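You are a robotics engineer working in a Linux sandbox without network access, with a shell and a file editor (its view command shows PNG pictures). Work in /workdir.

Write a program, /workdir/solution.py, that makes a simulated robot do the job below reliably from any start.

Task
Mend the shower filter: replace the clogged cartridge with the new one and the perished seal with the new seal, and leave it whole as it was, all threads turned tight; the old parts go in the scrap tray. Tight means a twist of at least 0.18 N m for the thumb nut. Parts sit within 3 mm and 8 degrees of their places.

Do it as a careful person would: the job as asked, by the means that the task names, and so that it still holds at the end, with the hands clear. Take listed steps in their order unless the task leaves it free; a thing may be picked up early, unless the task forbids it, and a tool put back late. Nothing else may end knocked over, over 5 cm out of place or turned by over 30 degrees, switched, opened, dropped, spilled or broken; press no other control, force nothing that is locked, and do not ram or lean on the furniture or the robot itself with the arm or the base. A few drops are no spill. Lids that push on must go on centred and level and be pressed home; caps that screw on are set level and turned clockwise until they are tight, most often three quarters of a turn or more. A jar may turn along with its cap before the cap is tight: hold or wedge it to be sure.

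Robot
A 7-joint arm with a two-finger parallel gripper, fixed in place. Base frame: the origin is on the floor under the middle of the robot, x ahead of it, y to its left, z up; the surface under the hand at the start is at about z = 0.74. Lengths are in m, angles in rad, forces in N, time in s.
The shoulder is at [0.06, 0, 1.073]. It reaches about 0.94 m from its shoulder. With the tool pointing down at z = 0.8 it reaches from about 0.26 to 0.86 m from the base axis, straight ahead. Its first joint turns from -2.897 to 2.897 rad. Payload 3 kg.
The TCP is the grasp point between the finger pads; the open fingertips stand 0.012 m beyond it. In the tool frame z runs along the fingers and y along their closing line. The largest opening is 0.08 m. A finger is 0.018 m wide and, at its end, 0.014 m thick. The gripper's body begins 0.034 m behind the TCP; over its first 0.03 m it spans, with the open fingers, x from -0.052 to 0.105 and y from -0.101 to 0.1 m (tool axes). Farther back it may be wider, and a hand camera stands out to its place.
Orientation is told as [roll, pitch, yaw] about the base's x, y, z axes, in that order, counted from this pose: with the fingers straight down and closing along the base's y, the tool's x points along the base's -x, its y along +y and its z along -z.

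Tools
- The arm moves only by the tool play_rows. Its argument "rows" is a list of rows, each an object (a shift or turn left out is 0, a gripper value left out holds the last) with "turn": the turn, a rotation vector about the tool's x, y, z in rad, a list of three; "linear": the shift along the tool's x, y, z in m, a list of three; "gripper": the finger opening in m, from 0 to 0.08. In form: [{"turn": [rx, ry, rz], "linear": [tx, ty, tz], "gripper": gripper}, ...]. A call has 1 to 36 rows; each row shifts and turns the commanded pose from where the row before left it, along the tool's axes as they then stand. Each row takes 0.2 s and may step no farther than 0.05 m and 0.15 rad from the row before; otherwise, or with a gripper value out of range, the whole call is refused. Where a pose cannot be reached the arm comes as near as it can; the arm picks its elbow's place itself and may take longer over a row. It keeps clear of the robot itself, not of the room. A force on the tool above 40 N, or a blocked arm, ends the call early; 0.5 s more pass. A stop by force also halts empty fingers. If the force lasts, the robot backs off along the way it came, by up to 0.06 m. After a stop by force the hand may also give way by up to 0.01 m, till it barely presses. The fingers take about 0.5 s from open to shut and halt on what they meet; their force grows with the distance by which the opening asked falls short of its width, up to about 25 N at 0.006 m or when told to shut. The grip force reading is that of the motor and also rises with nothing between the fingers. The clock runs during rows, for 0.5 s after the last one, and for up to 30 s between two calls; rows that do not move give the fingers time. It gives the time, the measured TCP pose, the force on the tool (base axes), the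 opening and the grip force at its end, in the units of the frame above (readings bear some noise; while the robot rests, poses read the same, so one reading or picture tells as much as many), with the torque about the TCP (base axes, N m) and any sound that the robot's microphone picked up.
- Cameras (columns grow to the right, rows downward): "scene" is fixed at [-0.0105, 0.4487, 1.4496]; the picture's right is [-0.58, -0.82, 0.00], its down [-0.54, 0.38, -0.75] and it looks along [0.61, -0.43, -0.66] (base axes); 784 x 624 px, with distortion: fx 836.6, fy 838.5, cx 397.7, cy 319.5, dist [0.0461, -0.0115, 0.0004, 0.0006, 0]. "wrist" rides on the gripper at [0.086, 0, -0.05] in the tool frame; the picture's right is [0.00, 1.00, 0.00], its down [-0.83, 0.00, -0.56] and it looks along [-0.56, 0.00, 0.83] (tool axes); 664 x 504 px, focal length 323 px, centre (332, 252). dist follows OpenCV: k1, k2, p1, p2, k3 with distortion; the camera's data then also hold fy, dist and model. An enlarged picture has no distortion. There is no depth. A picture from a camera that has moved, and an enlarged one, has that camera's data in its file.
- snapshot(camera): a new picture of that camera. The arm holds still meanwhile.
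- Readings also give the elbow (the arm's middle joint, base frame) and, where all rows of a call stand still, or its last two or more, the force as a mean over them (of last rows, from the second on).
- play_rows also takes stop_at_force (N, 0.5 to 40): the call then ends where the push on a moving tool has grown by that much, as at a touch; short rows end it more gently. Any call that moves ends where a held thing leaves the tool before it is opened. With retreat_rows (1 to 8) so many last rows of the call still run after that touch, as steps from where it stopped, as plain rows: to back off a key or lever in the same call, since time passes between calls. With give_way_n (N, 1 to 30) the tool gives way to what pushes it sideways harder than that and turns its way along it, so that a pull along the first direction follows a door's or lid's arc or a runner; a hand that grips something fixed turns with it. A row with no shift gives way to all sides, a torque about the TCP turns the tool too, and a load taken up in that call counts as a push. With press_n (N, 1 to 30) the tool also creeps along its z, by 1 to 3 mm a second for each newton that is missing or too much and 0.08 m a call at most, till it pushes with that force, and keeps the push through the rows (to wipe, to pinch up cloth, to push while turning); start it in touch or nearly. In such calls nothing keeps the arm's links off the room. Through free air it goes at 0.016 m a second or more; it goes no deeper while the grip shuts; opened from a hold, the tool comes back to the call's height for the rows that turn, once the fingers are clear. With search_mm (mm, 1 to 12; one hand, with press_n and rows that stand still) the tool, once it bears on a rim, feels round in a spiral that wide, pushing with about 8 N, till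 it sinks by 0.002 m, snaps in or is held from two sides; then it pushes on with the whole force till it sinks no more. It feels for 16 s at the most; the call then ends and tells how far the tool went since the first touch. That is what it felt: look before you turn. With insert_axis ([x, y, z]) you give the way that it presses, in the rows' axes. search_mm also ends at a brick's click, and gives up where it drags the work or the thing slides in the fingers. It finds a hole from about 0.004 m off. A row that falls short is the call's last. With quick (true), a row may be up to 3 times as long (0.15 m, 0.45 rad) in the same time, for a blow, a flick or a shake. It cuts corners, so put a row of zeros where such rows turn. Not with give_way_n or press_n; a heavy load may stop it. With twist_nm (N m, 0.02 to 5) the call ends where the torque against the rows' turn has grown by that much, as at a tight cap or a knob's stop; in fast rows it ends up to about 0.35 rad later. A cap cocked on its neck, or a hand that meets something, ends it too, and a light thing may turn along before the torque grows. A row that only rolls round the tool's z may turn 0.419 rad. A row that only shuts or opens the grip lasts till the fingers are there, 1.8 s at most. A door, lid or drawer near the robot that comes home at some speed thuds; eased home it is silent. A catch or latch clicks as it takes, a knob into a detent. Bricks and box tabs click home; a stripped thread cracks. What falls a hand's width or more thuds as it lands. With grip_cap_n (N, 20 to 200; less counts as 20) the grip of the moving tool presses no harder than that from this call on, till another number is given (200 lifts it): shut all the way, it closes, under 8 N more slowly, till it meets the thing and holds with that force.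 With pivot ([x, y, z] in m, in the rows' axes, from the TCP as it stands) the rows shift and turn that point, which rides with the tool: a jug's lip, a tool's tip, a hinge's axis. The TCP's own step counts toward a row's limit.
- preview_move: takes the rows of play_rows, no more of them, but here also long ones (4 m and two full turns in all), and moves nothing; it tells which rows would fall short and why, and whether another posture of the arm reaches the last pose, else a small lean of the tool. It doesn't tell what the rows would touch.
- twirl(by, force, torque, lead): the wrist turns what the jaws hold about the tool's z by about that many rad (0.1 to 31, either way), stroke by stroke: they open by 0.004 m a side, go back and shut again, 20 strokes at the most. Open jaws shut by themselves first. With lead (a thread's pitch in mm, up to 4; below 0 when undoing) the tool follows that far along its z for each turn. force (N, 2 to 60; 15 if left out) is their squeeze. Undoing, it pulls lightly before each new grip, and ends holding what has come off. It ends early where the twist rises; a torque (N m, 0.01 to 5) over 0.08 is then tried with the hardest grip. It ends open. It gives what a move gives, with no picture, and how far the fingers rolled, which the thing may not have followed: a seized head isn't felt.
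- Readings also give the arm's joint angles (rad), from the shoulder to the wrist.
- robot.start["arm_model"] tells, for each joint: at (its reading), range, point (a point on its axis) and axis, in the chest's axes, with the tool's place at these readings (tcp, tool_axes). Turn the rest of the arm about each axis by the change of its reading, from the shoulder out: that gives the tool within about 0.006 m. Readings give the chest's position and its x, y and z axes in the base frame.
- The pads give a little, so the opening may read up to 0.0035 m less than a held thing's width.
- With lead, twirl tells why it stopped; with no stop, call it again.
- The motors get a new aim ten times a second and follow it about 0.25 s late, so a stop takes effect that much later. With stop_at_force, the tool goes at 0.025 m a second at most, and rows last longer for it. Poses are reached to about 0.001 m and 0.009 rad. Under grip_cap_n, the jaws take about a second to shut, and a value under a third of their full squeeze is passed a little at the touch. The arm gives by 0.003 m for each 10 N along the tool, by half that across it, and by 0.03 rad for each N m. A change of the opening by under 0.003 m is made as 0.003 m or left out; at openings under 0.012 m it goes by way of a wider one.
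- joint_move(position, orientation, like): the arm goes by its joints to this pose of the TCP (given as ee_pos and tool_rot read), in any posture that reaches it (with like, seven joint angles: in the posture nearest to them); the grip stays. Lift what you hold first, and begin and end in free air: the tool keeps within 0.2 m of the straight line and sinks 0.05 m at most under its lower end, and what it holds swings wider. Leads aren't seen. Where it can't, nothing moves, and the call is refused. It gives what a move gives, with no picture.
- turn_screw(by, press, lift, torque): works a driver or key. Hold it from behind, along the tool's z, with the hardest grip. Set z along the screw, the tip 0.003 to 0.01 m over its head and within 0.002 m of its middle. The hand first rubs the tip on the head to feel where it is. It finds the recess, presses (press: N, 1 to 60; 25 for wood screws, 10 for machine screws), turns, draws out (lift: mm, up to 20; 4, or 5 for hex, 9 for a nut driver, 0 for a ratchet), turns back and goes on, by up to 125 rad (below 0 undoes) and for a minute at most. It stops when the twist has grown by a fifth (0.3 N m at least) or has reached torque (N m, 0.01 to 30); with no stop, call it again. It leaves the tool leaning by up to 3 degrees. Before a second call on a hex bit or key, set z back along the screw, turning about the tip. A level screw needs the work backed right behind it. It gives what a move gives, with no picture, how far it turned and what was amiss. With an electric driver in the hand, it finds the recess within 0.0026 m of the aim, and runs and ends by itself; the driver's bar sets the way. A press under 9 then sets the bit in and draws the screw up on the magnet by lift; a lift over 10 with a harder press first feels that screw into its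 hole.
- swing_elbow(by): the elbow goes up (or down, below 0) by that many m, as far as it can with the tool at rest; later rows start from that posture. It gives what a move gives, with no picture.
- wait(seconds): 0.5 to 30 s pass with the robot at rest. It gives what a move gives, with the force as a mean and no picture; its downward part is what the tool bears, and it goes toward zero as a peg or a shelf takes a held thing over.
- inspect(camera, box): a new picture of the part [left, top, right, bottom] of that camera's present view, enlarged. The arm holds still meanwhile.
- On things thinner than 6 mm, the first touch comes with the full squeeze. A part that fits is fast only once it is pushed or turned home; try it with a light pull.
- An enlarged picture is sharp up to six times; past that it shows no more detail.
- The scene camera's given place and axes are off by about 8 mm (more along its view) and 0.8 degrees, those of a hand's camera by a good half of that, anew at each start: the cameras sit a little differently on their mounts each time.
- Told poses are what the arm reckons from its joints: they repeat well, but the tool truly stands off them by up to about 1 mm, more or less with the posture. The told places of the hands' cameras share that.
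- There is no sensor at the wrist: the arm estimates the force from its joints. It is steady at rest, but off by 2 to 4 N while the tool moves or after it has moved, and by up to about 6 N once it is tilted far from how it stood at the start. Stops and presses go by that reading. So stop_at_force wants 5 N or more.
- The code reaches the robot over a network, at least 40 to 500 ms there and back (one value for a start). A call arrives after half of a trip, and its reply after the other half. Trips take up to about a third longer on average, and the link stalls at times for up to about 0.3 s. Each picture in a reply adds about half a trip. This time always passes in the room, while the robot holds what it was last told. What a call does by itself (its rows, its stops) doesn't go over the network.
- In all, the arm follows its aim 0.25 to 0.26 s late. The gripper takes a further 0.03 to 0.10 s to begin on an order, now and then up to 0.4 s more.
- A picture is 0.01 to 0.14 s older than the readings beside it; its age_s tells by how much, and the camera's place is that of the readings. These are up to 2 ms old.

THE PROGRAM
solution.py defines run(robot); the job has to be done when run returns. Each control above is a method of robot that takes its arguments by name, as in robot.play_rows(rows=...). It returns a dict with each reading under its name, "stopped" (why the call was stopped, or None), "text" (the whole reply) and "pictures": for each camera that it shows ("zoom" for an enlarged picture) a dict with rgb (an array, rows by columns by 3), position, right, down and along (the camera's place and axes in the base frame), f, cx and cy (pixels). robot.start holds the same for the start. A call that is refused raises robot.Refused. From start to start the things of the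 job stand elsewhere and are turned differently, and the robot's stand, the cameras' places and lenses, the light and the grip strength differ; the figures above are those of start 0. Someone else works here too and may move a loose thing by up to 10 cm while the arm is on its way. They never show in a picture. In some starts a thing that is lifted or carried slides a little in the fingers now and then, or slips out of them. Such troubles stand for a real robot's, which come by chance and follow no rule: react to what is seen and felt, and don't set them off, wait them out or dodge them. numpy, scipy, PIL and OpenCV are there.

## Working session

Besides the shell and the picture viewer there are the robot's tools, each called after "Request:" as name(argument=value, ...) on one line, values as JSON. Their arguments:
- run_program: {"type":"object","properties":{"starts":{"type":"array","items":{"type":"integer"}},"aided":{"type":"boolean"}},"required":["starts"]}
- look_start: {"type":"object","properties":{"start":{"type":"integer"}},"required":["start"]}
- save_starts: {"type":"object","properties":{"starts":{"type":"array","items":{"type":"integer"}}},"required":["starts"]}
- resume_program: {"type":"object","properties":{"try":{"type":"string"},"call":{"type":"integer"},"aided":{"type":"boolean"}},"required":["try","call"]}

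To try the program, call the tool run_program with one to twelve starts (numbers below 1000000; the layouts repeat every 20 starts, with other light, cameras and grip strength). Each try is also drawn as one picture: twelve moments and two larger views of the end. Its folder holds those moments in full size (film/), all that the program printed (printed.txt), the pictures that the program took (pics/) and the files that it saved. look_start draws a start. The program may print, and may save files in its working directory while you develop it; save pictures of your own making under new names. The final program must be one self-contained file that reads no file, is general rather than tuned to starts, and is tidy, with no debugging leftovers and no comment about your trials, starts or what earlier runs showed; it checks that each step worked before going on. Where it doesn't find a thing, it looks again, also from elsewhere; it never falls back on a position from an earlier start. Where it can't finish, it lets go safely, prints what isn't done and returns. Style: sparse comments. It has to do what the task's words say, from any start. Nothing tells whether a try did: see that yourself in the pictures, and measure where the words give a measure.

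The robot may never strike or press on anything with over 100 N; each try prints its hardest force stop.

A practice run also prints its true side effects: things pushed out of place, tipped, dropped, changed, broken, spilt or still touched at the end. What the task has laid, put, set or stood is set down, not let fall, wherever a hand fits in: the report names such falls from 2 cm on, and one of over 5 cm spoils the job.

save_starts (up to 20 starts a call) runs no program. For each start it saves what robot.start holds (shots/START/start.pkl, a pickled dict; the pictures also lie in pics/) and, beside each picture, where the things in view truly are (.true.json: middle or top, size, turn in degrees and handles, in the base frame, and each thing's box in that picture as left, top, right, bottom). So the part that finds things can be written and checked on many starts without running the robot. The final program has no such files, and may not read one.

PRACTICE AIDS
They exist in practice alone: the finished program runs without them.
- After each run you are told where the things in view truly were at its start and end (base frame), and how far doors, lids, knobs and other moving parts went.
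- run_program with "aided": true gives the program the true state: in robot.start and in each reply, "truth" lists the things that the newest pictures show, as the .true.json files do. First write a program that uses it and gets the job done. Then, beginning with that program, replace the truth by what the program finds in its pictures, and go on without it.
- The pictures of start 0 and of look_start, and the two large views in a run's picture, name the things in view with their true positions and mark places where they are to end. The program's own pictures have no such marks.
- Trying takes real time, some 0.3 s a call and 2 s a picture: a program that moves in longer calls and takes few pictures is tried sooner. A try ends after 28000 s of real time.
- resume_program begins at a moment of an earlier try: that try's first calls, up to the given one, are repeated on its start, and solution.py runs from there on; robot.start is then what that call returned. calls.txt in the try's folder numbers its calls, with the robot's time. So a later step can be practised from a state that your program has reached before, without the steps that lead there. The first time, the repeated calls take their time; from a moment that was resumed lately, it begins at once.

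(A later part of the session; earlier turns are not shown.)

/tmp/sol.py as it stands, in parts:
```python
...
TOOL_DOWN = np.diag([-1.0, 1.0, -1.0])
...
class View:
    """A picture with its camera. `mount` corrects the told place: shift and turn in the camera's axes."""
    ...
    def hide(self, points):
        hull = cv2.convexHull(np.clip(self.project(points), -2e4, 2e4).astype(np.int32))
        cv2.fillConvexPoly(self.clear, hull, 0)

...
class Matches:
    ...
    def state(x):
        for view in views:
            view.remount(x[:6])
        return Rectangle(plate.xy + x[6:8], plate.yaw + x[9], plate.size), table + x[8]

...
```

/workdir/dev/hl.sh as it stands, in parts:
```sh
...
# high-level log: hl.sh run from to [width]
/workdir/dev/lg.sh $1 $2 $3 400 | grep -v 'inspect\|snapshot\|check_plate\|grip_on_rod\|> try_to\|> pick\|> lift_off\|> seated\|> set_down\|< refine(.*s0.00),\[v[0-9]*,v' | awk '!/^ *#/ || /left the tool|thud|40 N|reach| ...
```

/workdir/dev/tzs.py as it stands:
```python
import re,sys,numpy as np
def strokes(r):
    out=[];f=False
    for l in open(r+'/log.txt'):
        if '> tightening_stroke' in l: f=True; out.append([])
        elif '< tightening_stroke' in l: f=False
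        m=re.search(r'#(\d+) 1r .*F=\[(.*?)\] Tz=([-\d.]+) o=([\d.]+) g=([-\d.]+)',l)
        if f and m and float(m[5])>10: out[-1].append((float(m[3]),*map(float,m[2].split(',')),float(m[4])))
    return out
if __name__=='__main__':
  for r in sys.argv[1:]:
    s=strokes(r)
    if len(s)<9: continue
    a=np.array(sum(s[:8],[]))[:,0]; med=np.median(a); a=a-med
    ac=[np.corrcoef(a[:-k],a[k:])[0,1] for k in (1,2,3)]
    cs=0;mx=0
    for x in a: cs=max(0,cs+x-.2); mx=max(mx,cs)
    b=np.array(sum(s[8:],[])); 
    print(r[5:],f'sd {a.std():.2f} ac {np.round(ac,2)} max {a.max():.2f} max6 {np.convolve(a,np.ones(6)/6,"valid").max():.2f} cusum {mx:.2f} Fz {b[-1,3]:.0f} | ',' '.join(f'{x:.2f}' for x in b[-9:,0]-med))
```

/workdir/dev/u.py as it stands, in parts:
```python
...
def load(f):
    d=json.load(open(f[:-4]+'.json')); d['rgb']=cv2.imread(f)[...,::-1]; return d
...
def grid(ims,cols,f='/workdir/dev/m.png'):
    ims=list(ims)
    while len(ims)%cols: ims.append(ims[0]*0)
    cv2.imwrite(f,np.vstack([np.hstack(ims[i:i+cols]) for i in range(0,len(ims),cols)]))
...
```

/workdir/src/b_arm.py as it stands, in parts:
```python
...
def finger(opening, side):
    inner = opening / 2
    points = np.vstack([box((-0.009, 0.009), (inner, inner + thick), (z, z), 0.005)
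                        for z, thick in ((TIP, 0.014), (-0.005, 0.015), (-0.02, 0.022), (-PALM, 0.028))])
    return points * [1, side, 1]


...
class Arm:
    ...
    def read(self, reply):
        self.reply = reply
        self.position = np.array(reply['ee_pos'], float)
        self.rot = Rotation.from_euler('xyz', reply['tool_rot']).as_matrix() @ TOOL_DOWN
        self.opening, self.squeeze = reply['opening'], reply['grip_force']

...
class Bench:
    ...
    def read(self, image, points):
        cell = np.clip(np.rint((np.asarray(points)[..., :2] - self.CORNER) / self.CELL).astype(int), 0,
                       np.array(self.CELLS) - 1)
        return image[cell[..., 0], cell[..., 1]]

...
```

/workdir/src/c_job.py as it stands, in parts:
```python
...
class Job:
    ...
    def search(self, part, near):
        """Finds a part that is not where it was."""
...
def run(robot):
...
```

Request:
run_program(starts=[0,12,13,14,15,16,17,18,19], aided=true)

```text
start 0: the program ran to its end; ended at 616 s after 476 calls; force stops 0; side effects: none; picture: runs/030_start0/film.png
truly, at the start (base frame, m): filter head middle [0.559, 0.132, 0.817], turned -124.0 degrees; carbon block middle [0.559, 0.132, 0.811], turned -124.0 degrees; new cartridge middle [0.594, -0.095, 0.762], turned -93.0 degrees; filter cover middle [0.559, 0.132, 0.828], turned -124.0 degrees; new seal middle [0.59, -0.165, 0.748], turned -93.0 degrees; thumb nut middle [0.559, 0.132, 0.89], turned -124.0 degrees; clogged cartridge middle [0.559, 0.132, 0.847], turned -124.0 degrees; perished seal middle [0.559, 0.132, 0.875], turned -124.0 degrees; scrap top [0.594, 0.347, 0.744], turned -84.0 degrees; filter tray middle [0.592, -0.125, 0.745], turned -93.0 degrees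; filter leaflet middle [0.862, 0.026, 0.873], turned -73.0 degrees
truly, at the end (base frame, m): filter head middle [0.558, 0.128, 0.817], turned -124.0 degrees; carbon block middle [0.558, 0.127, 0.811], turned -124.0 degrees; new cartridge middle [0.558, 0.127, 0.847], turned -19.0 degrees; filter cover middle [0.558, 0.127, 0.828], turned -108.0 degrees; new seal middle [0.559, 0.127, 0.875], turned -62.0 degrees; thumb nut middle [0.558, 0.128, 0.891], turned -80.0 degrees; clogged cartridge middle [0.587, 0.377, 0.762], turned -57.0 degrees; perished seal middle [0.595, 0.336, 0.748], turned -108.0 degrees; scrap top [0.595, 0.348, 0.744], turned -84.0 degrees; scrap tray middle [0.595, 0.348, 0.754], turned -84.0 degrees; filter tray middle [0.592, -0.125, 0.745], turned -93.0 degrees; filter leaflet middle [0.862, 0.026, 0.873], turned -73.0 degrees

start 12: the program ran to its end; ended at 639 s after 478 calls; force stops 0; side effects: none; picture: runs/030_start12/film.png
truly, at the start (base frame, m): filter head middle [0.577, 0.176, 0.817], turned -91.0 degrees; carbon block middle [0.577, 0.176, 0.811], turned -91.0 degrees; new cartridge middle [0.607, -0.045, 0.762], turned -83.0 degrees; filter cover middle [0.577, 0.176, 0.828], turned -91.0 degrees; new seal middle [0.615, -0.114, 0.748], turned -83.0 degrees; thumb nut middle [0.577, 0.176, 0.89], turned -91.0 degrees; clogged cartridge middle [0.577, 0.176, 0.847], turned -91.0 degrees; scrap top [0.635, 0.421, 0.744], turned -112.0 degrees; filter tray middle [0.61, -0.075, 0.745], turned -83.0 degrees
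truly, at the end (base frame, m): filter head middle [0.572, 0.176, 0.817], turned -91.0 degrees; carbon block middle [0.571, 0.176, 0.811], turned -91.0 degrees; new cartridge middle [0.572, 0.176, 0.847], turned -45.0 degrees; filter cover middle [0.572, 0.176, 0.828], turned -75.0 degrees; new seal middle [0.573, 0.176, 0.875], turned -100.0 degrees; thumb nut middle [0.572, 0.176, 0.891], turned 164.0 degrees; clogged cartridge middle [0.645, 0.452, 0.762], turned -72.0 degrees; perished seal middle [0.63, 0.412, 0.748], turned -106.0 degrees; scrap top [0.635, 0.421, 0.744], turned -112.0 degrees; scrap tray middle [0.635, 0.421, 0.754], turned -112.0 degrees; filter tray middle [0.61, -0.075, 0.745], turned -83.0 degrees; filter leaflet middle [0.913, 0.088, 0.873], turned -101.0 degrees

start 13: the program ran to its end; ended at 828 s after 487 calls; force stops 0; side effects: none; picture: runs/030_start13/film.png
truly, at the start (base frame, m): filter head middle [0.676, 0.124, 0.817], turned -72.0 degrees; carbon block middle [0.676, 0.124, 0.811], turned -72.0 degrees; new cartridge middle [0.634, -0.106, 0.762], turned -78.0 degrees; filter cover middle [0.676, 0.124, 0.828], turned -72.0 degrees; new seal middle [0.648, -0.174, 0.748], turned -78.0 degrees; thumb nut middle [0.676, 0.124, 0.89], turned -72.0 degrees; clogged cartridge middle [0.676, 0.124, 0.847], turned -72.0 degrees; perished seal middle [0.676, 0.124, 0.875], turned -72.0 degrees; scrap top [0.61, 0.32, 0.744], turned -94.0 degrees; filter tray middle [0.64, -0.135, 0.745], turned -78.0 degrees
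truly, at the end (base frame, m): filter head middle [0.677, 0.123, 0.817], turned -73.0 degrees; carbon block middle [0.677, 0.124, 0.811], turned -73.0 degrees; new cartridge middle [0.677, 0.124, 0.847], turned -19.0 degrees; filter cover middle [0.677, 0.124, 0.828], turned -62.0 degrees; new seal middle [0.678, 0.124, 0.875], turned -72.0 degrees; thumb nut middle [0.677, 0.123, 0.891], turned -51.0 degrees; clogged cartridge middle [0.608, 0.353, 0.762], turned -27.0 degrees; perished seal middle [0.61, 0.311, 0.748], turned -55.0 degrees; scrap top [0.611, 0.32, 0.744], turned -94.0 degrees; filter leaflet middle [0.942, 0.135, 0.873], turned -71.0 degrees; scrap tray middle [0.611, 0.32, 0.754], turned -94.0 degrees; filter tray middle [0.64, -0.135, 0.745], turned -78.0 degrees

start 14: the program ran to its end; ended at 678 s after 499 calls; force stops 0; side effects: none; picture: runs/030_start14/film.png
truly, at the start (base frame, m): filter head middle [0.602, 0.039, 0.817], turned -89.0 degrees; carbon block middle [0.602, 0.039, 0.811], turned -89.0 degrees; new cartridge middle [0.679, -0.16, 0.762], turned -100.0 degrees; filter cover middle [0.602, 0.039, 0.828], turned -89.0 degrees; new seal middle [0.667, -0.229, 0.748], turned -100.0 degrees; thumb nut middle [0.602, 0.039, 0.89], turned -89.0 degrees; clogged cartridge middle [0.602, 0.039, 0.847], turned -89.0 degrees; perished seal middle [0.602, 0.039, 0.875], turned -89.0 degrees; scrap top [0.662, 0.294, 0.744], turned -110.0 degrees
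truly, at the end (base frame, m): filter head middle [0.611, 0.044, 0.817], turned -81.0 degrees; carbon block middle [0.611, 0.045, 0.811], turned -81.0 degrees; new cartridge middle [0.611, 0.044, 0.847], turned -66.0 degrees; filter cover middle [0.611, 0.044, 0.828], turned -67.0 degrees; new seal middle [0.611, 0.044, 0.875], turned -100.0 degrees; thumb nut middle [0.611, 0.044, 0.891], turned -179.0 degrees; clogged cartridge middle [0.677, 0.329, 0.762], turned -34.0 degrees; perished seal middle [0.66, 0.285, 0.748], turned -44.0 degrees; scrap top [0.662, 0.294, 0.744], turned -110.0 degrees; filter tray middle [0.674, -0.19, 0.745], turned -100.0 degrees; scrap tray middle [0.662, 0.294, 0.754], turned -110.0 degrees; filter leaflet middle [0.956, 0.148, 0.873], turned -87.0 degrees

start 15: the program ran to its end; ended at 887 s after 542 calls; force stops 0; side effects: none; picture: runs/030_start15/film.png
truly, at the start (base frame, m): filter head middle [0.534, 0.041, 0.817], turned -126.0 degrees; carbon block middle [0.534, 0.041, 0.811], turned -126.0 degrees; new cartridge middle [0.613, -0.144, 0.762], turned -84.0 degrees; filter cover middle [0.534, 0.041, 0.828], turned -126.0 degrees; new seal middle [0.62, -0.214, 0.748], turned -84.0 degrees; thumb nut middle [0.534, 0.041, 0.89], turned -126.0 degrees; clogged cartridge middle [0.534, 0.041, 0.847], turned -126.0 degrees; perished seal middle [0.534, 0.041, 0.875], turned -126.0 degrees; scrap top [0.622, 0.293, 0.744], turned -70.0 degrees; filter tray middle [0.616, -0.174, 0.745], turned -84.0 degrees
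truly, at the end (base frame, m): filter head middle [0.533, 0.041, 0.817], turned -127.0 degrees; carbon block middle [0.534, 0.041, 0.811], turned -127.0 degrees; new cartridge middle [0.533, 0.042, 0.847], turned 131.0 degrees; filter cover middle [0.534, 0.041, 0.828], turned -108.0 degrees; new seal middle [0.533, 0.041, 0.875], turned -123.0 degrees; thumb nut middle [0.533, 0.041, 0.89], turned -118.0 degrees; clogged cartridge middle [0.604, 0.33, 0.762], turned 166.0 degrees; perished seal middle [0.625, 0.286, 0.748], turned -105.0 degrees; scrap top [0.622, 0.293, 0.744], turned -70.0 degrees; filter tray middle [0.616, -0.174, 0.745], turned -84.0 degrees; scrap tray middle [0.622, 0.293, 0.754], turned -70.0 degrees

start 16: the program ran to its end; ended at 771 s after 478 calls; force stops 0; side effects: none; picture: runs/030_start16/film.png
truly, at the start (base frame, m): filter head middle [0.741, 0.023, 0.817], turned -100.0 degrees; carbon block middle [0.741, 0.023, 0.811], turned -100.0 degrees; new cartridge middle [0.66, -0.15, 0.762], turned -78.0 degrees; filter cover middle [0.741, 0.023, 0.828], turned -100.0 degrees; new seal middle [0.674, -0.219, 0.748], turned -78.0 degrees; thumb nut middle [0.741, 0.023, 0.89], turned -100.0 degrees; clogged cartridge middle [0.741, 0.023, 0.847], turned -100.0 degrees; perished seal middle [0.741, 0.023, 0.875], turned -100.0 degrees; scrap top [0.696, 0.243, 0.744], turned -105.0 degrees; filter tray middle [0.666, -0.18, 0.745], turned -78.0 degrees
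truly, at the end (base frame, m): filter head middle [0.728, 0.022, 0.817], turned -109.0 degrees; carbon block middle [0.728, 0.023, 0.811], turned -110.0 degrees; new cartridge middle [0.728, 0.023, 0.847], turned -49.0 degrees; filter cover middle [0.728, 0.023, 0.828], turned -92.0 degrees; new seal middle [0.729, 0.022, 0.875], turned -109.0 degrees; thumb nut middle [0.728, 0.022, 0.891], turned -91.0 degrees; clogged cartridge middle [0.702, 0.285, 0.762], turned -42.0 degrees; perished seal middle [0.694, 0.234, 0.748], turned -91.0 degrees; scrap top [0.696, 0.243, 0.744], turned -105.0 degrees; filter tray middle [0.666, -0.18, 0.745], turned -78.0 degrees; scrap tray middle [0.696, 0.243, 0.754], turned -105.0 degrees; filter leaflet middle [1.03, 0.073, 0.873], turned -87.0 degrees

start 17: the program ran to its end; ended at 731 s after 476 calls; force stops 0; side effects: none; picture: runs/030_start17/film.png
truly, at the start (base frame, m): filter head middle [0.595, 0.059, 0.817], turned -133.0 degrees; carbon block middle [0.595, 0.059, 0.811], turned -133.0 degrees; new cartridge middle [0.624, -0.155, 0.762], turned -77.0 degrees; filter cover middle [0.595, 0.059, 0.828], turned -133.0 degrees; new seal middle [0.639, -0.224, 0.748], turned -77.0 degrees; thumb nut middle [0.595, 0.059, 0.89], turned -133.0 degrees; clogged cartridge middle [0.595, 0.059, 0.847], turned -133.0 degrees; perished seal middle [0.595, 0.059, 0.875], turned -133.0 degrees; scrap top [0.638, 0.266, 0.744], turned -98.0 degrees; filter tray middle [0.631, -0.185, 0.745], turned -77.0 degrees
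truly, at the end (base frame, m): filter head middle [0.596, 0.06, 0.817], turned -135.0 degrees; carbon block middle [0.596, 0.06, 0.811], turned -134.0 degrees; new cartridge middle [0.596, 0.06, 0.847], turned -42.0 degrees; filter cover middle [0.596, 0.06, 0.828], turned -125.0 degrees; new seal middle [0.596, 0.06, 0.875], turned -62.0 degrees; thumb nut middle [0.596, 0.06, 0.891], turned -146.0 degrees; clogged cartridge middle [0.645, 0.305, 0.762], turned -68.0 degrees; perished seal middle [0.64, 0.257, 0.748], turned -117.0 degrees; scrap top [0.638, 0.266, 0.744], turned -98.0 degrees; scrap tray middle [0.638, 0.266, 0.754], turned -98.0 degrees; filter tray middle [0.631, -0.184, 0.745], turned -77.0 degrees; filter leaflet middle [0.946, 0.072, 0.873], turned -80.0 degrees

start 18: the program ran to its end; ended at 1032 s after 476 calls; force stops 0; side effects: none; picture: runs/030_start18/film.png
truly, at the start (base frame, m): filter head middle [0.436, 0.081, 0.817], turned -156.0 degrees; carbon block middle [0.436, 0.081, 0.811], turned -156.0 degrees; new cartridge middle [0.518, -0.085, 0.762], turned -79.0 degrees; filter cover middle [0.436, 0.081, 0.828], turned -156.0 degrees; new seal middle [0.532, -0.153, 0.748], turned -79.0 degrees; thumb nut middle [0.436, 0.081, 0.89], turned -156.0 degrees; clogged cartridge middle [0.436, 0.081, 0.847], turned -156.0 degrees; perished seal middle [0.436, 0.081, 0.875], turned -156.0 degrees; scrap top [0.527, 0.313, 0.744], turned -94.0 degrees; scrap tray middle [0.527, 0.313, 0.754], turned -94.0 degrees
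truly, at the end (base frame, m): 
Stopped: the cover was not found. Not done: putting back the cover, fitting the new seal, screwing the thumb nut tight.

start 19: the program ran to its end; ended at 616 s after 495 calls; force stops 0; side effects: none; picture: runs/030_start19/film.png
truly, at the start (base frame, m): filter head middle [0.606, 0.025, 0.817], turned -110.0 degrees; carbon block middle [0.606, 0.025, 0.811], turned -110.0 degrees; new cartridge middle [0.688, -0.14, 0.762], turned -95.0 degrees; filter cover middle [0.606, 0.025, 0.828], turned -110.0 degrees; new seal middle [0.682, -0.21, 0.748], turned -95.0 degrees; thumb nut middle [0.606, 0.025, 0.89], turned -110.0 degrees; clogged cartridge middle [0.606, 0.025, 0.847], turned -110.0 degrees; perished seal middle [0.606, 0.025, 0.875], turned -110.0 degrees; scrap top [0.662, 0.292, 0.744], turned -60.0 degrees
truly, at the end (base frame, m): filter head middle [0.6, 0.031, 0.817], turned -113.0 degrees; carbon block middle [0.6, 0.032, 0.811], turned -114.0 degrees; new cartridge middle [0.6, 0.032, 0.847], turned -65.0 degrees; filter cover middle [0.6, 0.031, 0.828], turned -97.0 degrees; new seal middle [0.601, 0.031, 0.875], turned -150.0 degrees; thumb nut middle [0.6, 0.031, 0.891], turned -89.0 degrees; clogged cartridge middle [0.64, 0.327, 0.762], turned -158.0 degrees; perished seal middle [0.665, 0.284, 0.748], turned -90.0 degrees; scrap top [0.662, 0.292, 0.744], turned -60.0 degrees; filter tray middle [0.686, -0.17, 0.745], turned -95.0 degrees; scrap tray middle [0.662, 0.292, 0.754], turned -60.0 degrees; filter leaflet middle [0.952, 0.141, 0.873], turned -91.0 degrees
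```

```bash
cd /workdir; for s in 0 12 13 14 15 16 17 19; do echo "== $s"; python3 - <<E
import re,numpy as np,sys
sys.path.insert(0,'dev')
from tzs import strokes
s=strokes('runs/030_start$s'); a=np.array(sum(s[:8],[]))[:,0]; med=np.median(a)
print(' last', ' '.join(f'{x:.2f}' for x in np.array(sum(s[8:],[]))[-7:,0]-med), len(s))
rows=[l.split() for l in open('runs/030_start$s/log.txt') if l.strip().startswith('EXP ')]
print(' T  ',' '.join(f'{float(r[2])-med:.2f}' for r in rows[:20]))
print(' nut',' '.join(str(round(float(r[3])-float(rows[0][3]))) if r[3]!='None' else '-' for r in rows[:20]),'| head',rows[0][4],rows[-1][4])
E
done
```

```text
== 0
 last 0.01 -0.07 0.01 -0.01 0.11 0.48 0.38 9
 T   0.14 0.13 0.33 0.46 0.50 0.11 -0.39 -0.45 -0.43 -0.40 -0.32 -0.18 -0.16 -0.07 -0.06 -0.08 -0.07 -0.09 -0.04 0.03
 nut 0 0 0 0 0 0 0 1 3 4 7 10 13 15 18 21 24 27 30 33 | head -124.0 -124.0
== 12
 last -0.07 0.04 0.36 0.29 0.07 0.33 0.54 9
 T   0.30 0.21 0.14 0.48 0.40 -0.17 -0.49 -0.54 -0.41 -0.29 -0.21 -0.34 -0.21 -0.05 -0.10 -0.04 0.02 0.02 -0.03 -0.05
 nut 0 0 0 0 0 0 1 2 3 5 7 11 13 16 19 22 25 28 31 34 | head -91.0 -91.0
== 13
 last 0.21 0.08 0.15 0.16 -0.02 0.05 0.73 9
 T   0.35 0.28 0.23 0.21 0.21 -0.25 -0.33 -0.36 -0.31 -0.36 -0.37 -0.25 -0.29 -0.49 -0.43 -0.33 -0.24 -0.24 -0.18 -0.17
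 nut 0 0 0 0 -1 -1 0 0 0 0 0 0 0 2 5 8 10 13 16 19 | head -74.0 -73.0
== 14
 last -0.09 0.00 0.06 0.25 0.04 0.41 0.44 9
 T   0.24 0.35 0.48 0.33 0.31 -0.27 -0.35 -0.44 -0.28 -0.22 -0.20 -0.29 -0.15 -0.22 0.00 -0.05 -0.05 0.10 0.10 -0.14
 nut 0 -1 -2 -3 -3 -3 -3 -2 -1 0 3 6 9 12 15 18 20 23 26 29 | head -81.0 -81.0
== 15
 last -0.02 -0.01 0.12 0.11 0.50 0.32 0.39 9
 T   0.34 0.53 0.23 0.25 0.24 -0.30 -0.26 -0.26 -0.19 -0.31 -0.13 -0.02 -0.30 -0.38 -0.29 -0.14 -0.22 -0.08 -0.11 -0.16
 nut 0 0 0 0 0 0 0 0 0 0 0 0 0 2 5 8 11 14 17 19 | head -128.0 -127.0
== 16
 last 0.05 0.00 0.10 0.19 0.26 0.41 0.59 9
 T   0.43 0.45 0.46 0.34 0.38 -0.24 -0.28 -0.11 -0.18 -0.10 -0.11 0.02 -0.18 -0.25 -0.33 -0.20 -0.11 -0.03 -0.09 -0.14
 nut 0 0 0 0 0 0 0 0 0 0 0 0 0 2 5 8 11 14 16 19 | head -109.0 -109.0
== 17
 last -0.01 0.02 0.13 0.31 0.25 0.35 0.40 9
 T   0.47 0.43 0.37 0.36 0.40 -0.10 -0.27 -0.26 -0.22 -0.13 -0.07 0.02 -0.24 -0.39 -0.24 -0.22 -0.11 -0.08 -0.25 0.09
 nut 0 0 0 0 0 0 0 0 0 0 0 0 1 -357 -354 -352 -348 -346 -343 -340 | head -135.0 -135.0
== 19
 last 0.09 0.02 -0.08 0.02 0.26 0.22 0.54 9
 T   0.58 0.55 0.62 0.70 0.54 0.16 -0.02 -0.15 -0.25 -0.16 -0.27 -0.23 -0.01 0.05 -0.11 0.05 0.02 0.02 0.08 0.06
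 nut 0 -1 -2 -3 -4 -4 -4 -4 -3 -2 1 3 6 9 12 15 18 21 24 27 | head -113.0 -113.0
```

```bash
cd /workdir && grep -n 'CHECKPOINT\|^ *! ' runs/030_start18/log.txt | head -30; grep -n '^ *! \|> recover\|> examine' runs/030_start1[3569]/log.txt | cut -c1-150
```

```text
1:CHECKPOINT 0 0
51:CHECKPOINT 39 1
152:CHECKPOINT 103 2
185:CHECKPOINT 119 3
219:CHECKPOINT 136 4
256:CHECKPOINT 154 5
303:CHECKPOINT 176 6
326:      ! travel Dropped()
327:    ! lower_onto_rod Dropped()
328:  ! mount Dropped()
1149:      ! search Trouble('the cover was not found')
1150:    ! park Trouble('the cover was not found')
1151:  ! pick Trouble('the cover was not found')
1152:! bring Trouble('the cover was not found')
runs/030_start13/log.txt:343:          > examine(new seal, [ 0.6497 -0.1745  0.749 ])
runs/030_start15/log.txt:253:      ! travel Dropped()
runs/030_start15/log.txt:254:    ! lower_onto_rod Dropped()
runs/030_start15/log.txt:255:  ! mount Dropped()
runs/030_start15/log.txt:256:  > recover(new cartridge)
runs/030_start15/log.txt:264:      > examine(new cartridge, [0.9604 0.2452 0.7585])
runs/030_start15/log.txt:278:      > examine(new cartridge, [0.8597 0.2994 0.7585])
runs/030_start15/log.txt:292:      > examine(new cartridge, [ 0.566  -0.0419  0.7625])
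runs/030_start15/log.txt:402:        > examine(cover, [ 0.3891 -0.1362  0.7835])
runs/030_start15/log.txt:487:        ! travel Dropped()
runs/030_start15/log.txt:488:      ! lower_onto_rod Dropped()
runs/030_start15/log.txt:489:    ! mount Dropped()
runs/030_start15/log.txt:490:    > recover(new seal)
runs/030_start15/log.txt:498:        > examine(new seal, [ 0.6154 -0.1943  0.749 ])
runs/030_start16/log.txt:294:        > examine(cover, [ 0.4729 -0.0094  0.7836])
runs/030_start19/log.txt:358:        ! travel Dropped()
runs/030_start19/log.txt:359:      ! lower_onto_rod Dropped()
runs/030_start19/log.txt:360:    ! mount Dropped()
runs/030_start19/log.txt:361:    > recover(new seal)
runs/030_start19/log.txt:369:        > examine(new seal, [ 0.6714 -0.1769  0.749 ])
```

View /workdir/runs/030_start18/film.png

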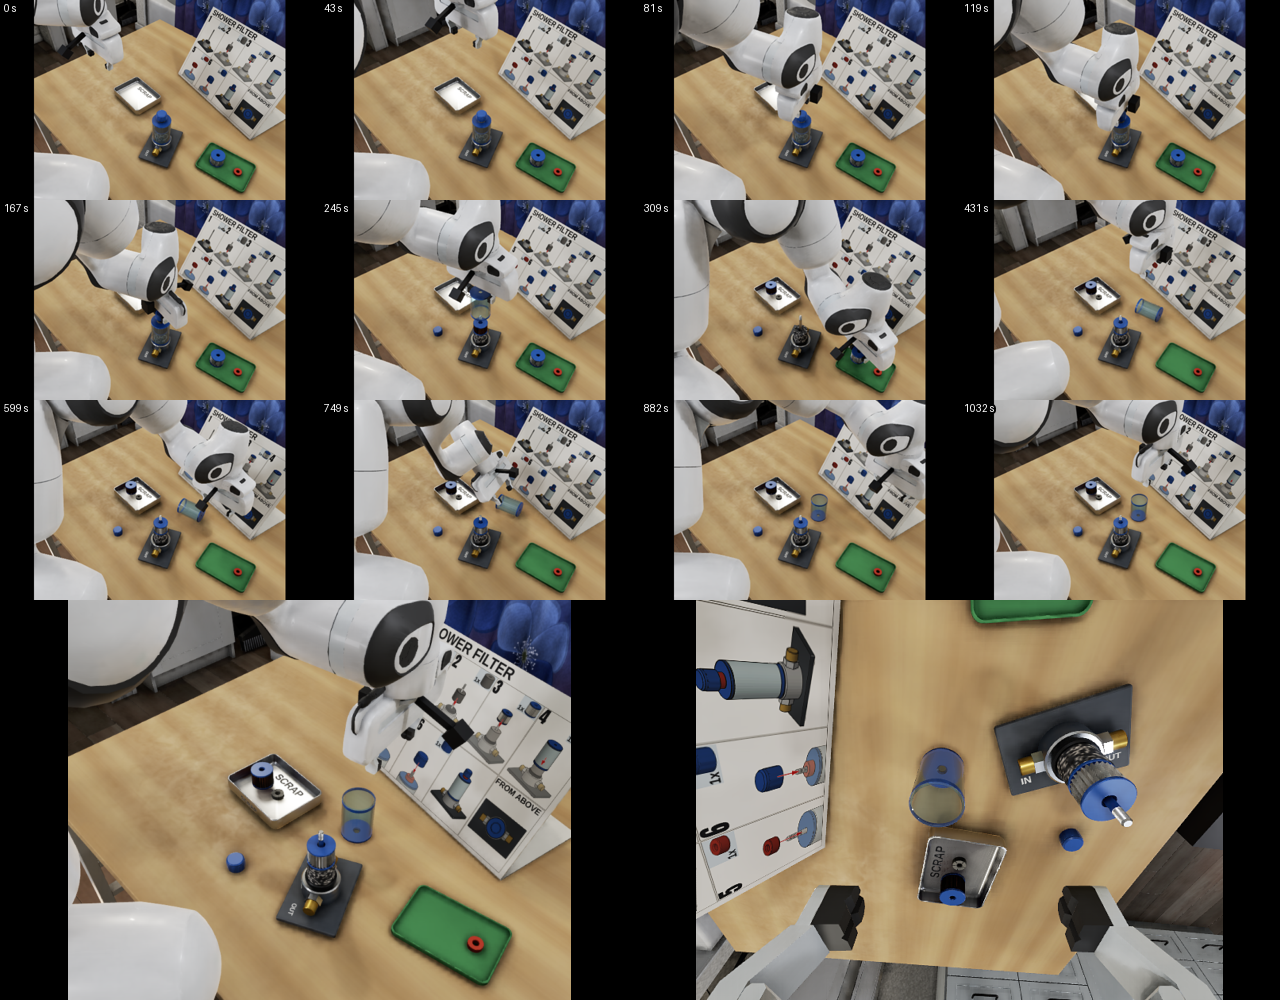

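```bash
cd /workdir && sed -n '303,1150p' runs/030_start18/log.txt | grep '> examine\|< examine\|< search\|candidates\|plan_grasp\|check_grasp\|> park\|> set_down\|try_to_pick =\|Dropped\|left the' | sed 's/  */ /g; s/, /,/g; s/ s0.00)/)/g; s/world P([^)]*)//; s/yaw[-0-9.]* //' | cut -c1-250 | head -70
```

```text
 < plan_grasp(cover,True) = [[0.6046 0.1372 0.8205],rot[0.22 0. 0. ],0.0720] 
 < try_to_pick = True 
 < check_grasp() = None in_hand P([-0.0001 -0.0009 0.037 ] ax[-0. 0. -1.] s0.73)  TRUE [0.606,0.138,0.803] tilt0 [0.76,0.846] @185
 #186 23r t=347.7 p=[0.4995,0.1041,0.9623] r=[0.0,-0.007,0.382] F=[0.8,0.1,-0.5] Tz=-0.07 o=0.0 g=25.7 stopped in row 15: the held thing left the tool; the commanded pose is now the measured one
 ! travel Dropped()
 ! lower_onto_rod Dropped()
 ! mount Dropped()
 < candidates(cover,v190) = [P([1.1312 0.6489 0.7694] ax[ 0.71 -0.71 0. ] s0.80),P([0.6078 0.1144 0.7694] ax[0.92 0.38 0. ] s0.48),P([0.5223 0.0841 0.7794] ax[-0.92 -0.38 0. ] s0.39),P([0.6795 0.1484 0.7694] ax[-0.71 -0.71 0. ] s0.38),P([0.6713 0.158
 > examine(cover,[1.1312 0.6489 0.7694])
 < examine = None TRUE [0.614,0.112,0.769] tilt90 [0.73,0.808] @190
 > examine(cover,[0.6078 0.1144 0.7694])
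 < examine = P([0.6136 0.1108 0.7694] ax[ 0.96 0.29 -0.03] s0.65) TRUE [0.614,0.112,0.769] tilt90 [0.73,0.808] @194
 < search = None P([0.6136 0.1108 0.7694] ax[ 0.96 0.29 -0.03] s0.65) TRUE [0.614,0.112,0.769] tilt90 [0.73,0.808] @194
 < plan_grasp(cover,True) = [[0.5897 0.1036 0.7701],rot[3.43 0. 0.09],0.0720] 
 < try_to_pick = True 
 < check_grasp() = None in_hand P([0.0247 0.0002 0.0027] ax[ 1. -0. 0.09] s0.94)  TRUE [0.614,0.112,0.789] tilt90 [0.75,0.828] @204
 > park(cover)
 < check_grasp() = None in_hand P([0.0262 0.0011 0.0037] ax[ 1. -0. 0.09] s0.70)  TRUE [0.606,0.119,0.816] tilt46 [0.758,0.874] @206
 > set_down([0.6015 0.1374 0.7737],rot[ 1.79 -0. 0.87])
 < candidates(cover,v216) = [P([1.1598 0.5389 0.7694] ax[-0. -1. 0.] s0.88),P([ 0.7524 -0.1236 0.7694] ax[-0.38 0.92 0. ] s0.61),P([0.9223 0.0501 0.7694] ax[-0.38 0.92 0. ] s0.54),P([0.6034 0.1141 0.7694] ax[ 0.38 -0.92 0. ] s0.48),P([0.606 0.1025 0.
 > examine(cover,[1.1598 0.5389 0.7694])
 < examine = None TRUE [0.602,0.11,0.769] tilt90 [0.734,0.805] @216
 > examine(cover,[ 0.7524 -0.1236 0.7694])
 < examine = None TRUE [0.602,0.11,0.769] tilt90 [0.734,0.805] @220
 > examine(cover,[0.9223 0.0501 0.7694])
 < examine = None TRUE [0.602,0.11,0.769] tilt90 [0.734,0.805] @224
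 < candidates(cover,v226) = [P([0.8234 0.1361 0.7694] ax[-0.92 -0.38 0. ] s0.57),P([ 0.7699 -0.1025 0.7694] ax[-1. 0. 0.] s0.56),P([0.6334 0.0203 0.7694] ax[-0.38 0.92 0. ] s0.55),P([0.6274 0.0168 0.7694] ax[-0.38 0.92 0. ] s0.54),P([0.8319 0.1121 0.
 > examine(cover,[0.8234 0.1361 0.7694])
 < examine = None TRUE [0.602,0.11,0.769] tilt90 [0.734,0.805] @230
 > examine(cover,[ 0.7699 -0.1025 0.7694])
 < examine = None TRUE [0.602,0.11,0.769] tilt90 [0.734,0.805] @234
 > examine(cover,[0.6334 0.0203 0.7694])
 < examine = None TRUE [0.602,0.11,0.769] tilt90 [0.734,0.805] @238
 < candidates(cover,v240) = [P([ 0.762 -0.0386 0.7694] ax[-0.71 -0.71 0. ] s0.47),P([0.61 0.1148 0.7694] ax[ 0.38 -0.92 0. ] s0.45),P([ 0.6791 -0.0576 0.7834] ax[0. 0. 1.] s0.43),P([0.5951 0.1856 0.7694] ax[0. 1. 0.] s0.42),P([0.7885 0.1861 0.7694] a
 > examine(cover,[ 0.762 -0.0386 0.7694])
 < examine = None TRUE [0.602,0.11,0.769] tilt90 [0.734,0.805] @244
 > examine(cover,[0.61 0.1148 0.7694])
 < examine = P([0.6007 0.1087 0.7715] ax[-0.23 0.97 0.06] s0.68) TRUE [0.602,0.11,0.769] tilt90 [0.734,0.805] @248
 < search = None P([0.6007 0.1087 0.7715] ax[-0.23 0.97 0.06] s0.68) TRUE [0.602,0.11,0.769] tilt90 [0.734,0.805] @248
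 < plan_grasp(cover,True) = [[0.5949 0.133 0.7731],rot[ 1.8 -0. 0.87],0.0720] 
 < candidates(cover,v254) = [P([0.6037 0.1142 0.7694] ax[ 0.38 -0.92 0. ] s0.52),P([0.5943 0.192 0.7694] ax[0. 1. 0.] s0.48),P([ 0.6913 -0.0306 0.7834] ax[0. 0. 1.] s0.42),P([0.8052 0.1859 0.7694] ax[-0.38 -0.92 0. ] s0.38),P([1.1255 0.5125 0.7694] a
 > examine(cover,[0.6037 0.1142 0.7694])
 < examine = P([0.6005 0.1079 0.7693] ax[ 0.24 -0.97 0. ] s0.53) TRUE [0.602,0.11,0.769] tilt90 [0.734,0.805] @258
 < search = None P([0.6005 0.1079 0.7693] ax[ 0.24 -0.97 0. ] s0.53) TRUE [0.602,0.11,0.769] tilt90 [0.734,0.805] @258
 < try_to_pick = False 
 < plan_grasp(cover,True) = [[0.5946 0.1322 0.7693],rot[ 1.81 -0. 0.09],0.0720] 
 < try_to_pick = True 
 < check_grasp() = None in_hand P([0.0256 0.0001 0.0018] ax[ 1. -0. 0.08] s0.91)  TRUE [0.601,0.109,0.788] tilt90 [0.753,0.824] @267
 > park(cover)
 < check_grasp() = None in_hand P([0.026 0.0005 0.0022] ax[ 1. -0.01 0.08] s0.93)  TRUE [0.606,0.12,0.815] tilt45 [0.759,0.87] @269
 > set_down([0.6012 0.138 0.7729],rot[ 1.8 -0. 0.87])
 < candidates(cover,v279) = [P([1.1582 0.5403 0.7694] ax[-0. -1. 0.] s0.90),P([ 0.7524 -0.1238 0.7694] ax[-0.38 0.92 0. ] s0.60),P([0.9218 0.0503 0.7694] ax[-0.38 0.92 0. ] s0.54),P([0.597 0.1857 0.7694] ax[0. 1. 0.] s0.49),P([0.5971 0.1031 0.7694] a
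 > examine(cover,[1.1582 0.5403 0.7694])
 < examine = None TRUE [0.608,0.104,0.769] tilt90 [0.734,0.805] @279
 > examine(cover,[ 0.7524 -0.1238 0.7694])
 < examine = None TRUE [0.608,0.104,0.769] tilt90 [0.734,0.805] @283
 > examine(cover,[0.9218 0.0503 0.7694])
 < examine = None TRUE [0.608,0.104,0.769] tilt90 [0.734,0.805] @287
 < candidates(cover,v289) = [P([ 0.77 -0.1025 0.7694] ax[-1. 0. 0.] s0.57),P([0.8235 0.1357 0.7694] ax[-0.92 -0.38 0. ] s0.55),P([0.6153 0.0072 0.7694] ax[0. 1. 0.] s0.48),P([0.6159 0.0094 0.7694] ax[0. 1. 0.] s0.47),P([0.814 0.1607 0.7694] ax[-0.71 
 > examine(cover,[ 0.77 -0.1025 0.7694])
 < examine = None TRUE [0.608,0.104,0.769] tilt90 [0.734,0.805] @293
 > examine(cover,[0.8235 0.1357 0.7694])
 < examine = None TRUE [0.608,0.104,0.769] tilt90 [0.734,0.805] @297
 > examine(cover,[0.6153 0.0072 0.7694])
 < examine = None TRUE [0.608,0.104,0.769] tilt90 [0.734,0.805] @301
 < candidates(cover,v303) = [P([ 0.7617 -0.0387 0.7694] ax[-0.71 -0.71 0. ] s0.48),P([ 0.6822 -0.0557 0.7834] ax[0. 0. 1.] s0.43),P([0.6004 0.1041 0.7694] ax[-0. -1. 0.] s0.39),P([0.5975 0.1822 0.7694] ax[0. 1. 0.] s0.37),P([0.7895 0.1846 0.7694] ax[
 > examine(cover,[ 0.7617 -0.0387 0.7694])
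 < examine = None TRUE [0.608,0.104,0.769] tilt90 [0.734,0.805] @307
 > examine(cover,[ 0.6822 -0.0557 0.7834])
 < examine = None TRUE [0.608,0.104,0.769] tilt90 [0.734,0.805] @311
```

```bash
cd /workdir && sed -n '303,1150p' runs/030_start18/log.txt | grep '< examine = P\|< search\|plan_grasp\|check_grasp\|> set_down\|try_to_pick =\|examine(cover, \[0.[56][0-9]* *0.1' | sed 's/  */ /g; s/, /,/g; s/ s0.00)/)/g; s/world P([^)]*)//; s/yaw[-0-9.]* //' | cut -c1-170 | tail -22; ls runs/030_start18/pics | tr '\n' ' ' | sed 's/[0-9]*_[a-z]*.json//g; s/[0-9]*_[a-z]*.true.json//g; s/  */ /g' | tail -c 1300
```

```text
 > examine(cover,[0.6004 0.1049 0.7694])
 < examine = P([0.6073 0.1027 0.769 ] ax[ 0.19 -0.98 -0. ] s0.55) TRUE [0.608,0.104,0.769] tilt90 [0.734,0.805] @329
 < search = None P([0.6073 0.1027 0.769 ] ax[ 0.19 -0.98 -0. ] s0.55) TRUE [0.608,0.104,0.769] tilt90 [0.734,0.805] @329
 < try_to_pick = False 
 < plan_grasp(cover,True) = [[0.6024 0.1274 0.7697],rot[ 1.76 -0. 0.26],0.0720] 
 < try_to_pick = True 
 < check_grasp() = None in_hand P([0.0245 0.0004 0.0075] ax[ 0.97 -0.01 0.26] s0.75)  TRUE [0.607,0.105,0.788] tilt90 [0.753,0.824] @338
 < check_grasp() = None in_hand P([0.0241 0.0005 0.0084] ax[ 0.97 -0.01 0.24] s0.80)  TRUE [0.621,0.12,0.812] tilt55 [0.758,0.866] @340
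 > set_down([0.6161 0.1408 0.7761],rot[ 1.79 -0. 0.87])
 > examine(cover,[0.6194 0.1294 0.7694])
 < examine = P([0.6197 0.1239 0.769 ] ax[-0.27 0.96 0. ] s0.53) TRUE [0.621,0.125,0.768] tilt90 [0.734,0.803] @358
 < search = None P([0.6197 0.1239 0.769 ] ax[-0.27 0.96 0. ] s0.53) TRUE [0.621,0.125,0.768] tilt90 [0.734,0.803] @358
 < plan_grasp(cover,True) = [[0.6126 0.149 0.7704],rot[1.85 0. 0.7 ],0.0720] 
 < try_to_pick = True 
 < check_grasp() = None in_hand P([0.0201 0.0006 0.0219] ax[-0.77 -0. -0.64] s0.48)  TRUE [0.621,0.125,0.789] tilt90 [0.754,0.823] @367
 < check_grasp() = None in_hand P([ 0.0204 -0.0008 0.0207] ax[-0.77 0.01 -0.64] s0.41)  TRUE [0.605,0.134,0.819] tilt155 [0.766,0.872] @369
 > set_down([0.614 0.1363 0.819 ],rot[ 0.22 -0. -0.44])
 > examine(cover,[0.5228 0.1271 0.7834])
 > examine(cover,[0.5308 0.1402 0.7834])
 > examine(cover,[0.5139 0.1503 0.7794])
 > examine(cover,[0.5788 0.1856 0.7694])
 > examine(cover,[0.5802 0.1043 0.7694])
88_zoom.png 290_zoom.png 293_zoom.png 296_wrist.png 298_zoom.png 301_zoom.png 304_zoom.png 307_zoom.png 310_zoom.png 312_zoom.png 320_zoom.png 323_wrist.png 325_zoom.png 327_zoom.png 329_zoom.png 332_zoom.png 334_wrist.png 336_zoom.png 338_zoom.png 340_zoom.png 342_zoom.png 345_zoom.png 347_zoom.png 349_wrist.png 351_zoom.png 353_zoom.png 355_zoom.png 357_zoom.png 360_zoom.png 362_zoom.png 365_zoom.png 368_wrist.png 370_zoom.png 372_zoom.png 375_zoom.png 377_zoom.png 380_zoom.png 383_zoom.png 386_zoom.png 388_zoom.png 396_zoom.png 399_wrist.png 401_zoom.png 403_zoom.png 405_zoom.png 407_zoom.png 411_zoom.png 414_zoom.png 417_zoom.png 419_zoom.png 426_zoom.png 429_wrist.png 431_zoom.png 434_zoom.png 436_zoom.png 438_zoom.png 440_wrist.png 442_zoom.png 444_zoom.png 446_zoom.png 448_zoom.png 450_zoom.png 453_zoom.png 455_wrist.png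 457_zoom.png 459_zoom.png 461_zoom.png 463_zoom.png 465_zoom.png 467_zoom.png 469_wrist.png 472_zoom.png 474_zoom.png 476_zoom.png 478_zoom.png 480_zoom.png 482_zoom.png 484_wrist.png 486_zoom.png 488_zoom.png 491_zoom.png 493_zoom.png 495_wrist.png 497_zoom.png 499_zoom.png 501_zoom.png 503_zoom.png 506_wrist.png 508_zoom.png 511_zoom.png 513_zoom.png 515_zoom.png 517_zoom.png 519_zoom.png 521_wrist.png 523_zoom.png 525_zoom.png 527_zoom.png 529_zoom.png 
```

```bash
cd /workdir && cat dev/u.py; cat dev/ih2.py | head -50; ls dev
```

```text
import sys,json,glob,time,types
import numpy as np, cv2
np.set_printoptions(precision=4,suppress=True,linewidth=160)
def source(*names):
    m=types.ModuleType('sol'); sys.modules['sol']=m
    text=''.join(open(f'/workdir/src/{n}.py').read() for n in names)
    open('/tmp/sol.py','w').write(text); exec(compile(text,'/tmp/sol.py','exec'),m.__dict__)
    return {k:v for k,v in m.__dict__.items() if not k.startswith('__')}
import os
globals().update(source(*[n for n in ('a_vision','b_arm','c_job') if os.path.exists(f'/workdir/src/{n}.py')]))
def load(f):
    d=json.load(open(f[:-4]+'.json')); d['rgb']=cv2.imread(f)[...,::-1]; return d
def pic(run,n,start='*',cam='*'):
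    return load(sorted(glob.glob(f'/workdir/runs/{run:03d}_start{start}/pics/{n:03d}_{cam}.png'))[-1])
def truth(start):
    out={}
    for c in ('wrist','scene'):
        for t in json.load(open(f'/workdir/shots/{start%20}/pics/000_{c}.true.json'))['things']: out[t['name']]=t
    return out
def draw(view,items,k=2,size=None,out=560):
    im=cv2.resize(view.rgb[...,::-1].astype(np.uint8),None,fx=k,fy=k,interpolation=cv2.INTER_CUBIC); al=[]
    for sh,po in items:
        p,n=sh.edges(po,view); uv=view.project(p); al.append(uv)
        for u in (uv+.5)*k-.5: cv2.circle(im,(int(round(u[0])),int(round(u[1]))),1,(0,255,255),-1)
    al=np.vstack(al) if len(al) and sum(map(len,al)) else np.array([[0,0],view.rgb.shape[1::-1]])
    c=(al.min(0)+al.max(0))/2*k; r=(size or np.ptp(al,axis=0).max()*0.6)*k
    M=np.array([[out/2/r,0,-(c[0]-r)*out/2/r],[0,out/2/r,-(c[1]-r)*out/2/r]])
    return cv2.warpAffine(im,M,(out,out),flags=cv2.INTER_LINEAR)
def grid(ims,cols,f='/workdir/dev/m.png'):
    ims=list(ims)
    while len(ims)%cols: ims.append(ims[0]*0)
    cv2.imwrite(f,np.vstack([np.hstack(ims[i:i+cols]) for i in range(0,len(ims),cols)]))
def pics(run,start,cam='wrist'):
    return [load(f) for f in sorted(glob.glob(f'/workdir/runs/{run:03d}_start{start}/pics/*_{cam}.png'))]
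from u import *
import re,pickle
num=r'[-0-9.e]+'
def vec(s): return np.array([float(x) for x in re.findall(num,s)])
SH={'thumb nut':NUT,'cover':COVER,'perished seal':seal(GREY),'new seal':seal(RED),'clogged cartridge':cartridge(BROWN),'new cartridge':cartridge(WHITE)}
def dataset(run,upto=265):
    d=f'/workdir/runs/{run}'; st=pickle.load(open(d+'/state.pkl','rb'))
    files=[f for f in sorted(glob.glob(d+'/pics/*.png'),key=lambda f:int(f.split('/')[-1].split('_')[0])) if '/000_' not in f]
    k=0;offs=[];rows=[];part='thumb nut';fs={}
    for l in open(d+'/log.txt'):
        m=re.search(r'#(\d+) (snapshot|inspect)',l)
        if m and k<len(files): fs[int(m[1])]=files[k];k+=1;last=int(m[1])
        m=re.search(r'#(\d+) .* p=(\[.*?\]) r=(\[.*?\]).* o=([0-9.]+)',l)
        if m:
            n,p,r,o=int(m[1]),vec(m[2]),vec(m[3]),float(m[4])
            if n>upto: break
        m=re.search(r'> (?:bring|pick)\((.*?),',l)
        if m: part=m[1]
        m=re.search(r'check_plate.*R\((\[.*?\]).*TRUE (\[.*?\])',l)
        if m and abs(vec(m[2])[2]-.817)<.002: offs.append(vec(m[2])[:2]-vec(m[1]))
        m=re.search(r'check_grasp.*in_hand P\((\[.*?\]) ax(\[.*?\]) s(.*?)\).*TRUE (\[.*?\]).*tilt(\d+).*@(\d+)',l)
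        if m and int(m[6])>n: rows.append(dict(n=last,part=part,p=p,r=r,o=o,fit=vec(m[1]),ax=vec(m[2]),t=vec(m[4]),tilt=int(m[5]),f=fs[last],run=run))
    off=np.r_[np.mean(offs,0),0.74-st['level']]
    for q in rows:
        q['rot']=Rotation.from_euler('xyz',q['r']).as_matrix()@TOOL_DOWN
        q['true']=(q['t']-off-q['p'])@q['rot']
        v=View(load(q['f']),st['mount'])
        for side in (-1,1): v.hide((finger(q['o'],side)*[1.15,1,1.1])@q['rot'].T+q['p'])
        q['view']=v; q['shape']=SH[q['part']]
    return rows
if __name__=='__main__':
    np.set_printoptions(precision=1,suppress=True,sign='+',floatmode='fixed')
    rows=[q for r in sys.argv[1:] for q in dataset(r)]
    res={}
    for q in rows:
        start=Pose(q['p']+q['rot']@(q['fit']*[0,1,1]),-q['rot'][:,2]); out=[]
        for sl in ([0.003,0.0005,0.003,0.01,1e-5,0],[0.003,0.0005,0.003,0.01,0.02,0],[0.003,0.0005,0.003,0.01,0.1,0]):
            f=fit_shape(q['shape'],start,[q['view']],np.array(sl),q['rot'])
            e=((f.centre-q['p'])@q['rot']-q['true'])*1e3
            out.append([e[0],e[2],(f.axis@q['rot'])[0]*100,f.score*10])
        res.setdefault(q['part'],[]).append(np.r_[np.ravel(out),(q['fit']-q['true'])[[0,2]]*1e3])
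    for k,v in res.items():
        v=np.array(v); print(k,len(v)); print(' mean',v.mean(0)); print(' sd  ',v.std(0))
    print(np.array(res['thumb nut']))
all_scene.png
all_wrist.png
ed.py
hl.sh
ih2.py
inhand.py
lg.sh
lib0.py
m.png
m2.png
mont.py
mount0.npy
s1.py
show.py
t1.py
t2.py
t3.py
t4.py
t5.py
t6.py
tw.py
tz.sh
tzs.py
u.py
v1.py
v2.py
```

```bash
cd /workdir && cat > dev/rl.py <<'E'
"""Run loader: views (with truth) by call number."""
from u import *
import re,pickle,base64,zlib
num=r'[-0-9.e]+'
def vec(s): return np.array([float(x) for x in re.findall(num,s)])
class Run:
    def __init__(s,run):
        s.d=d=f'/workdir/runs/{run}'; s.st=pickle.load(open(d+'/state.pkl','rb'))
        files=[f for f in sorted(glob.glob(d+'/pics/*.png'),key=lambda f:int(f.split('/')[-1].split('_')[0])) if '/000_' not in f]
        k=0; s.fs={}; s.arm={}; s.true={}; cur=None
        for l in open(d+'/log.txt'):
            m=re.search(r'#(\d+) (snapshot|inspect)',l)
            if m and k<len(files): s.fs[int(m[1])]=files[k];k+=1; s.arm[int(m[1])]=cur
            m=re.search(r'#(\d+) .* p=(\[.*?\]) r=(\[.*?\]).* o=([0-9.]+)',l)
            if m: cur=vec(m[2]),Rotation.from_euler('xyz',vec(m[3])).as_matrix()@TOOL_DOWN,float(m[4])
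    def view(s,n):
        v=View(load(s.fs[n]),s.st['mount']); p,r,o=s.arm[n]
        for side in (-1,1): v.hide((finger(o,side)*[1.15,1,1.1])@r.T+p)
        v.n=n
        return v
    def job(s,ck):
        class R: start=dict(ee_pos=[.5,0,1],tool_rot=[0,0,0],opening=.08,grip_force=0,pictures=dict(wrist=load(s.d+'/pics/000_wrist.png')))
        j=Job(R); d=pickle.loads(zlib.decompress(open(f'{s.d}/ck_{ck}.bin','rb').read()))
        rich=lambda x: globals()[x[0]](*x[1:]) if isinstance(x,tuple) and isinstance(x[0],str) else x
        vars(j.eyes).update(d['eyes']); vars(j.bench).update({k:rich(v) for k,v in d['bench'].items()})
        for p in j.parts: p.pose=rich(d['parts'][p.name])
        j.stack=[next(p for p in j.parts if p.name==n) for n in d['stack']]
        return j
def sheet(run,ns,cols=3,k=0.65,f='/workdir/dev/m.png'):
    ims=[]
    for n in ns:
        im=cv2.resize(cv2.imread(run.fs[n]),(int(664*k),int(504*k))); cv2.putText(im,str(n),(5,20),0,.7,(0,0,255),2); ims.append(im)
    grid(ims,cols,f)
E
cd dev && python3 -c "
from rl import *
r=Run('030_start18'); print([n for n in r.fs if n>186])
sheet(r,[190,192,194,204,216,358,367,[n for n in r.fs if n>372][0],[n for n in r.fs if n>372][1]])"
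```

```text
[190, 192, 194, 198, 201, 204, 206, 213, 216, 218, 220, 222, 224, 226, 228, 230, 232, 234, 236, 238, 240, 242, 244, 246, 248, 251, 254, 256, 258, 261, 264, 267, 269, 276, 279, 281, 283, 285, 287, 289, 291, 293, 295, 297, 299, 301, 303, 305, 307, 309, 311, 313, 315, 318, 321, 323, 325, 327, 329, 332, 335, 338, 340, 347, 350, 352, 354, 356, 358, 361, 364, 367, 369, 376, 379, 381, 383, 385, 387, 389, 391, 393, 395, 397, 399, 401, 403, 405, 407, 409, 411, 413, 415, 417, 419, 421, 423, 425, 427, 429, 431, 433, 435, 437, 439, 441, 443, 445, 447, 449, 452, 454, 456, 458, 460, 462, 464, 466, 468, 470, 472, 474]
```

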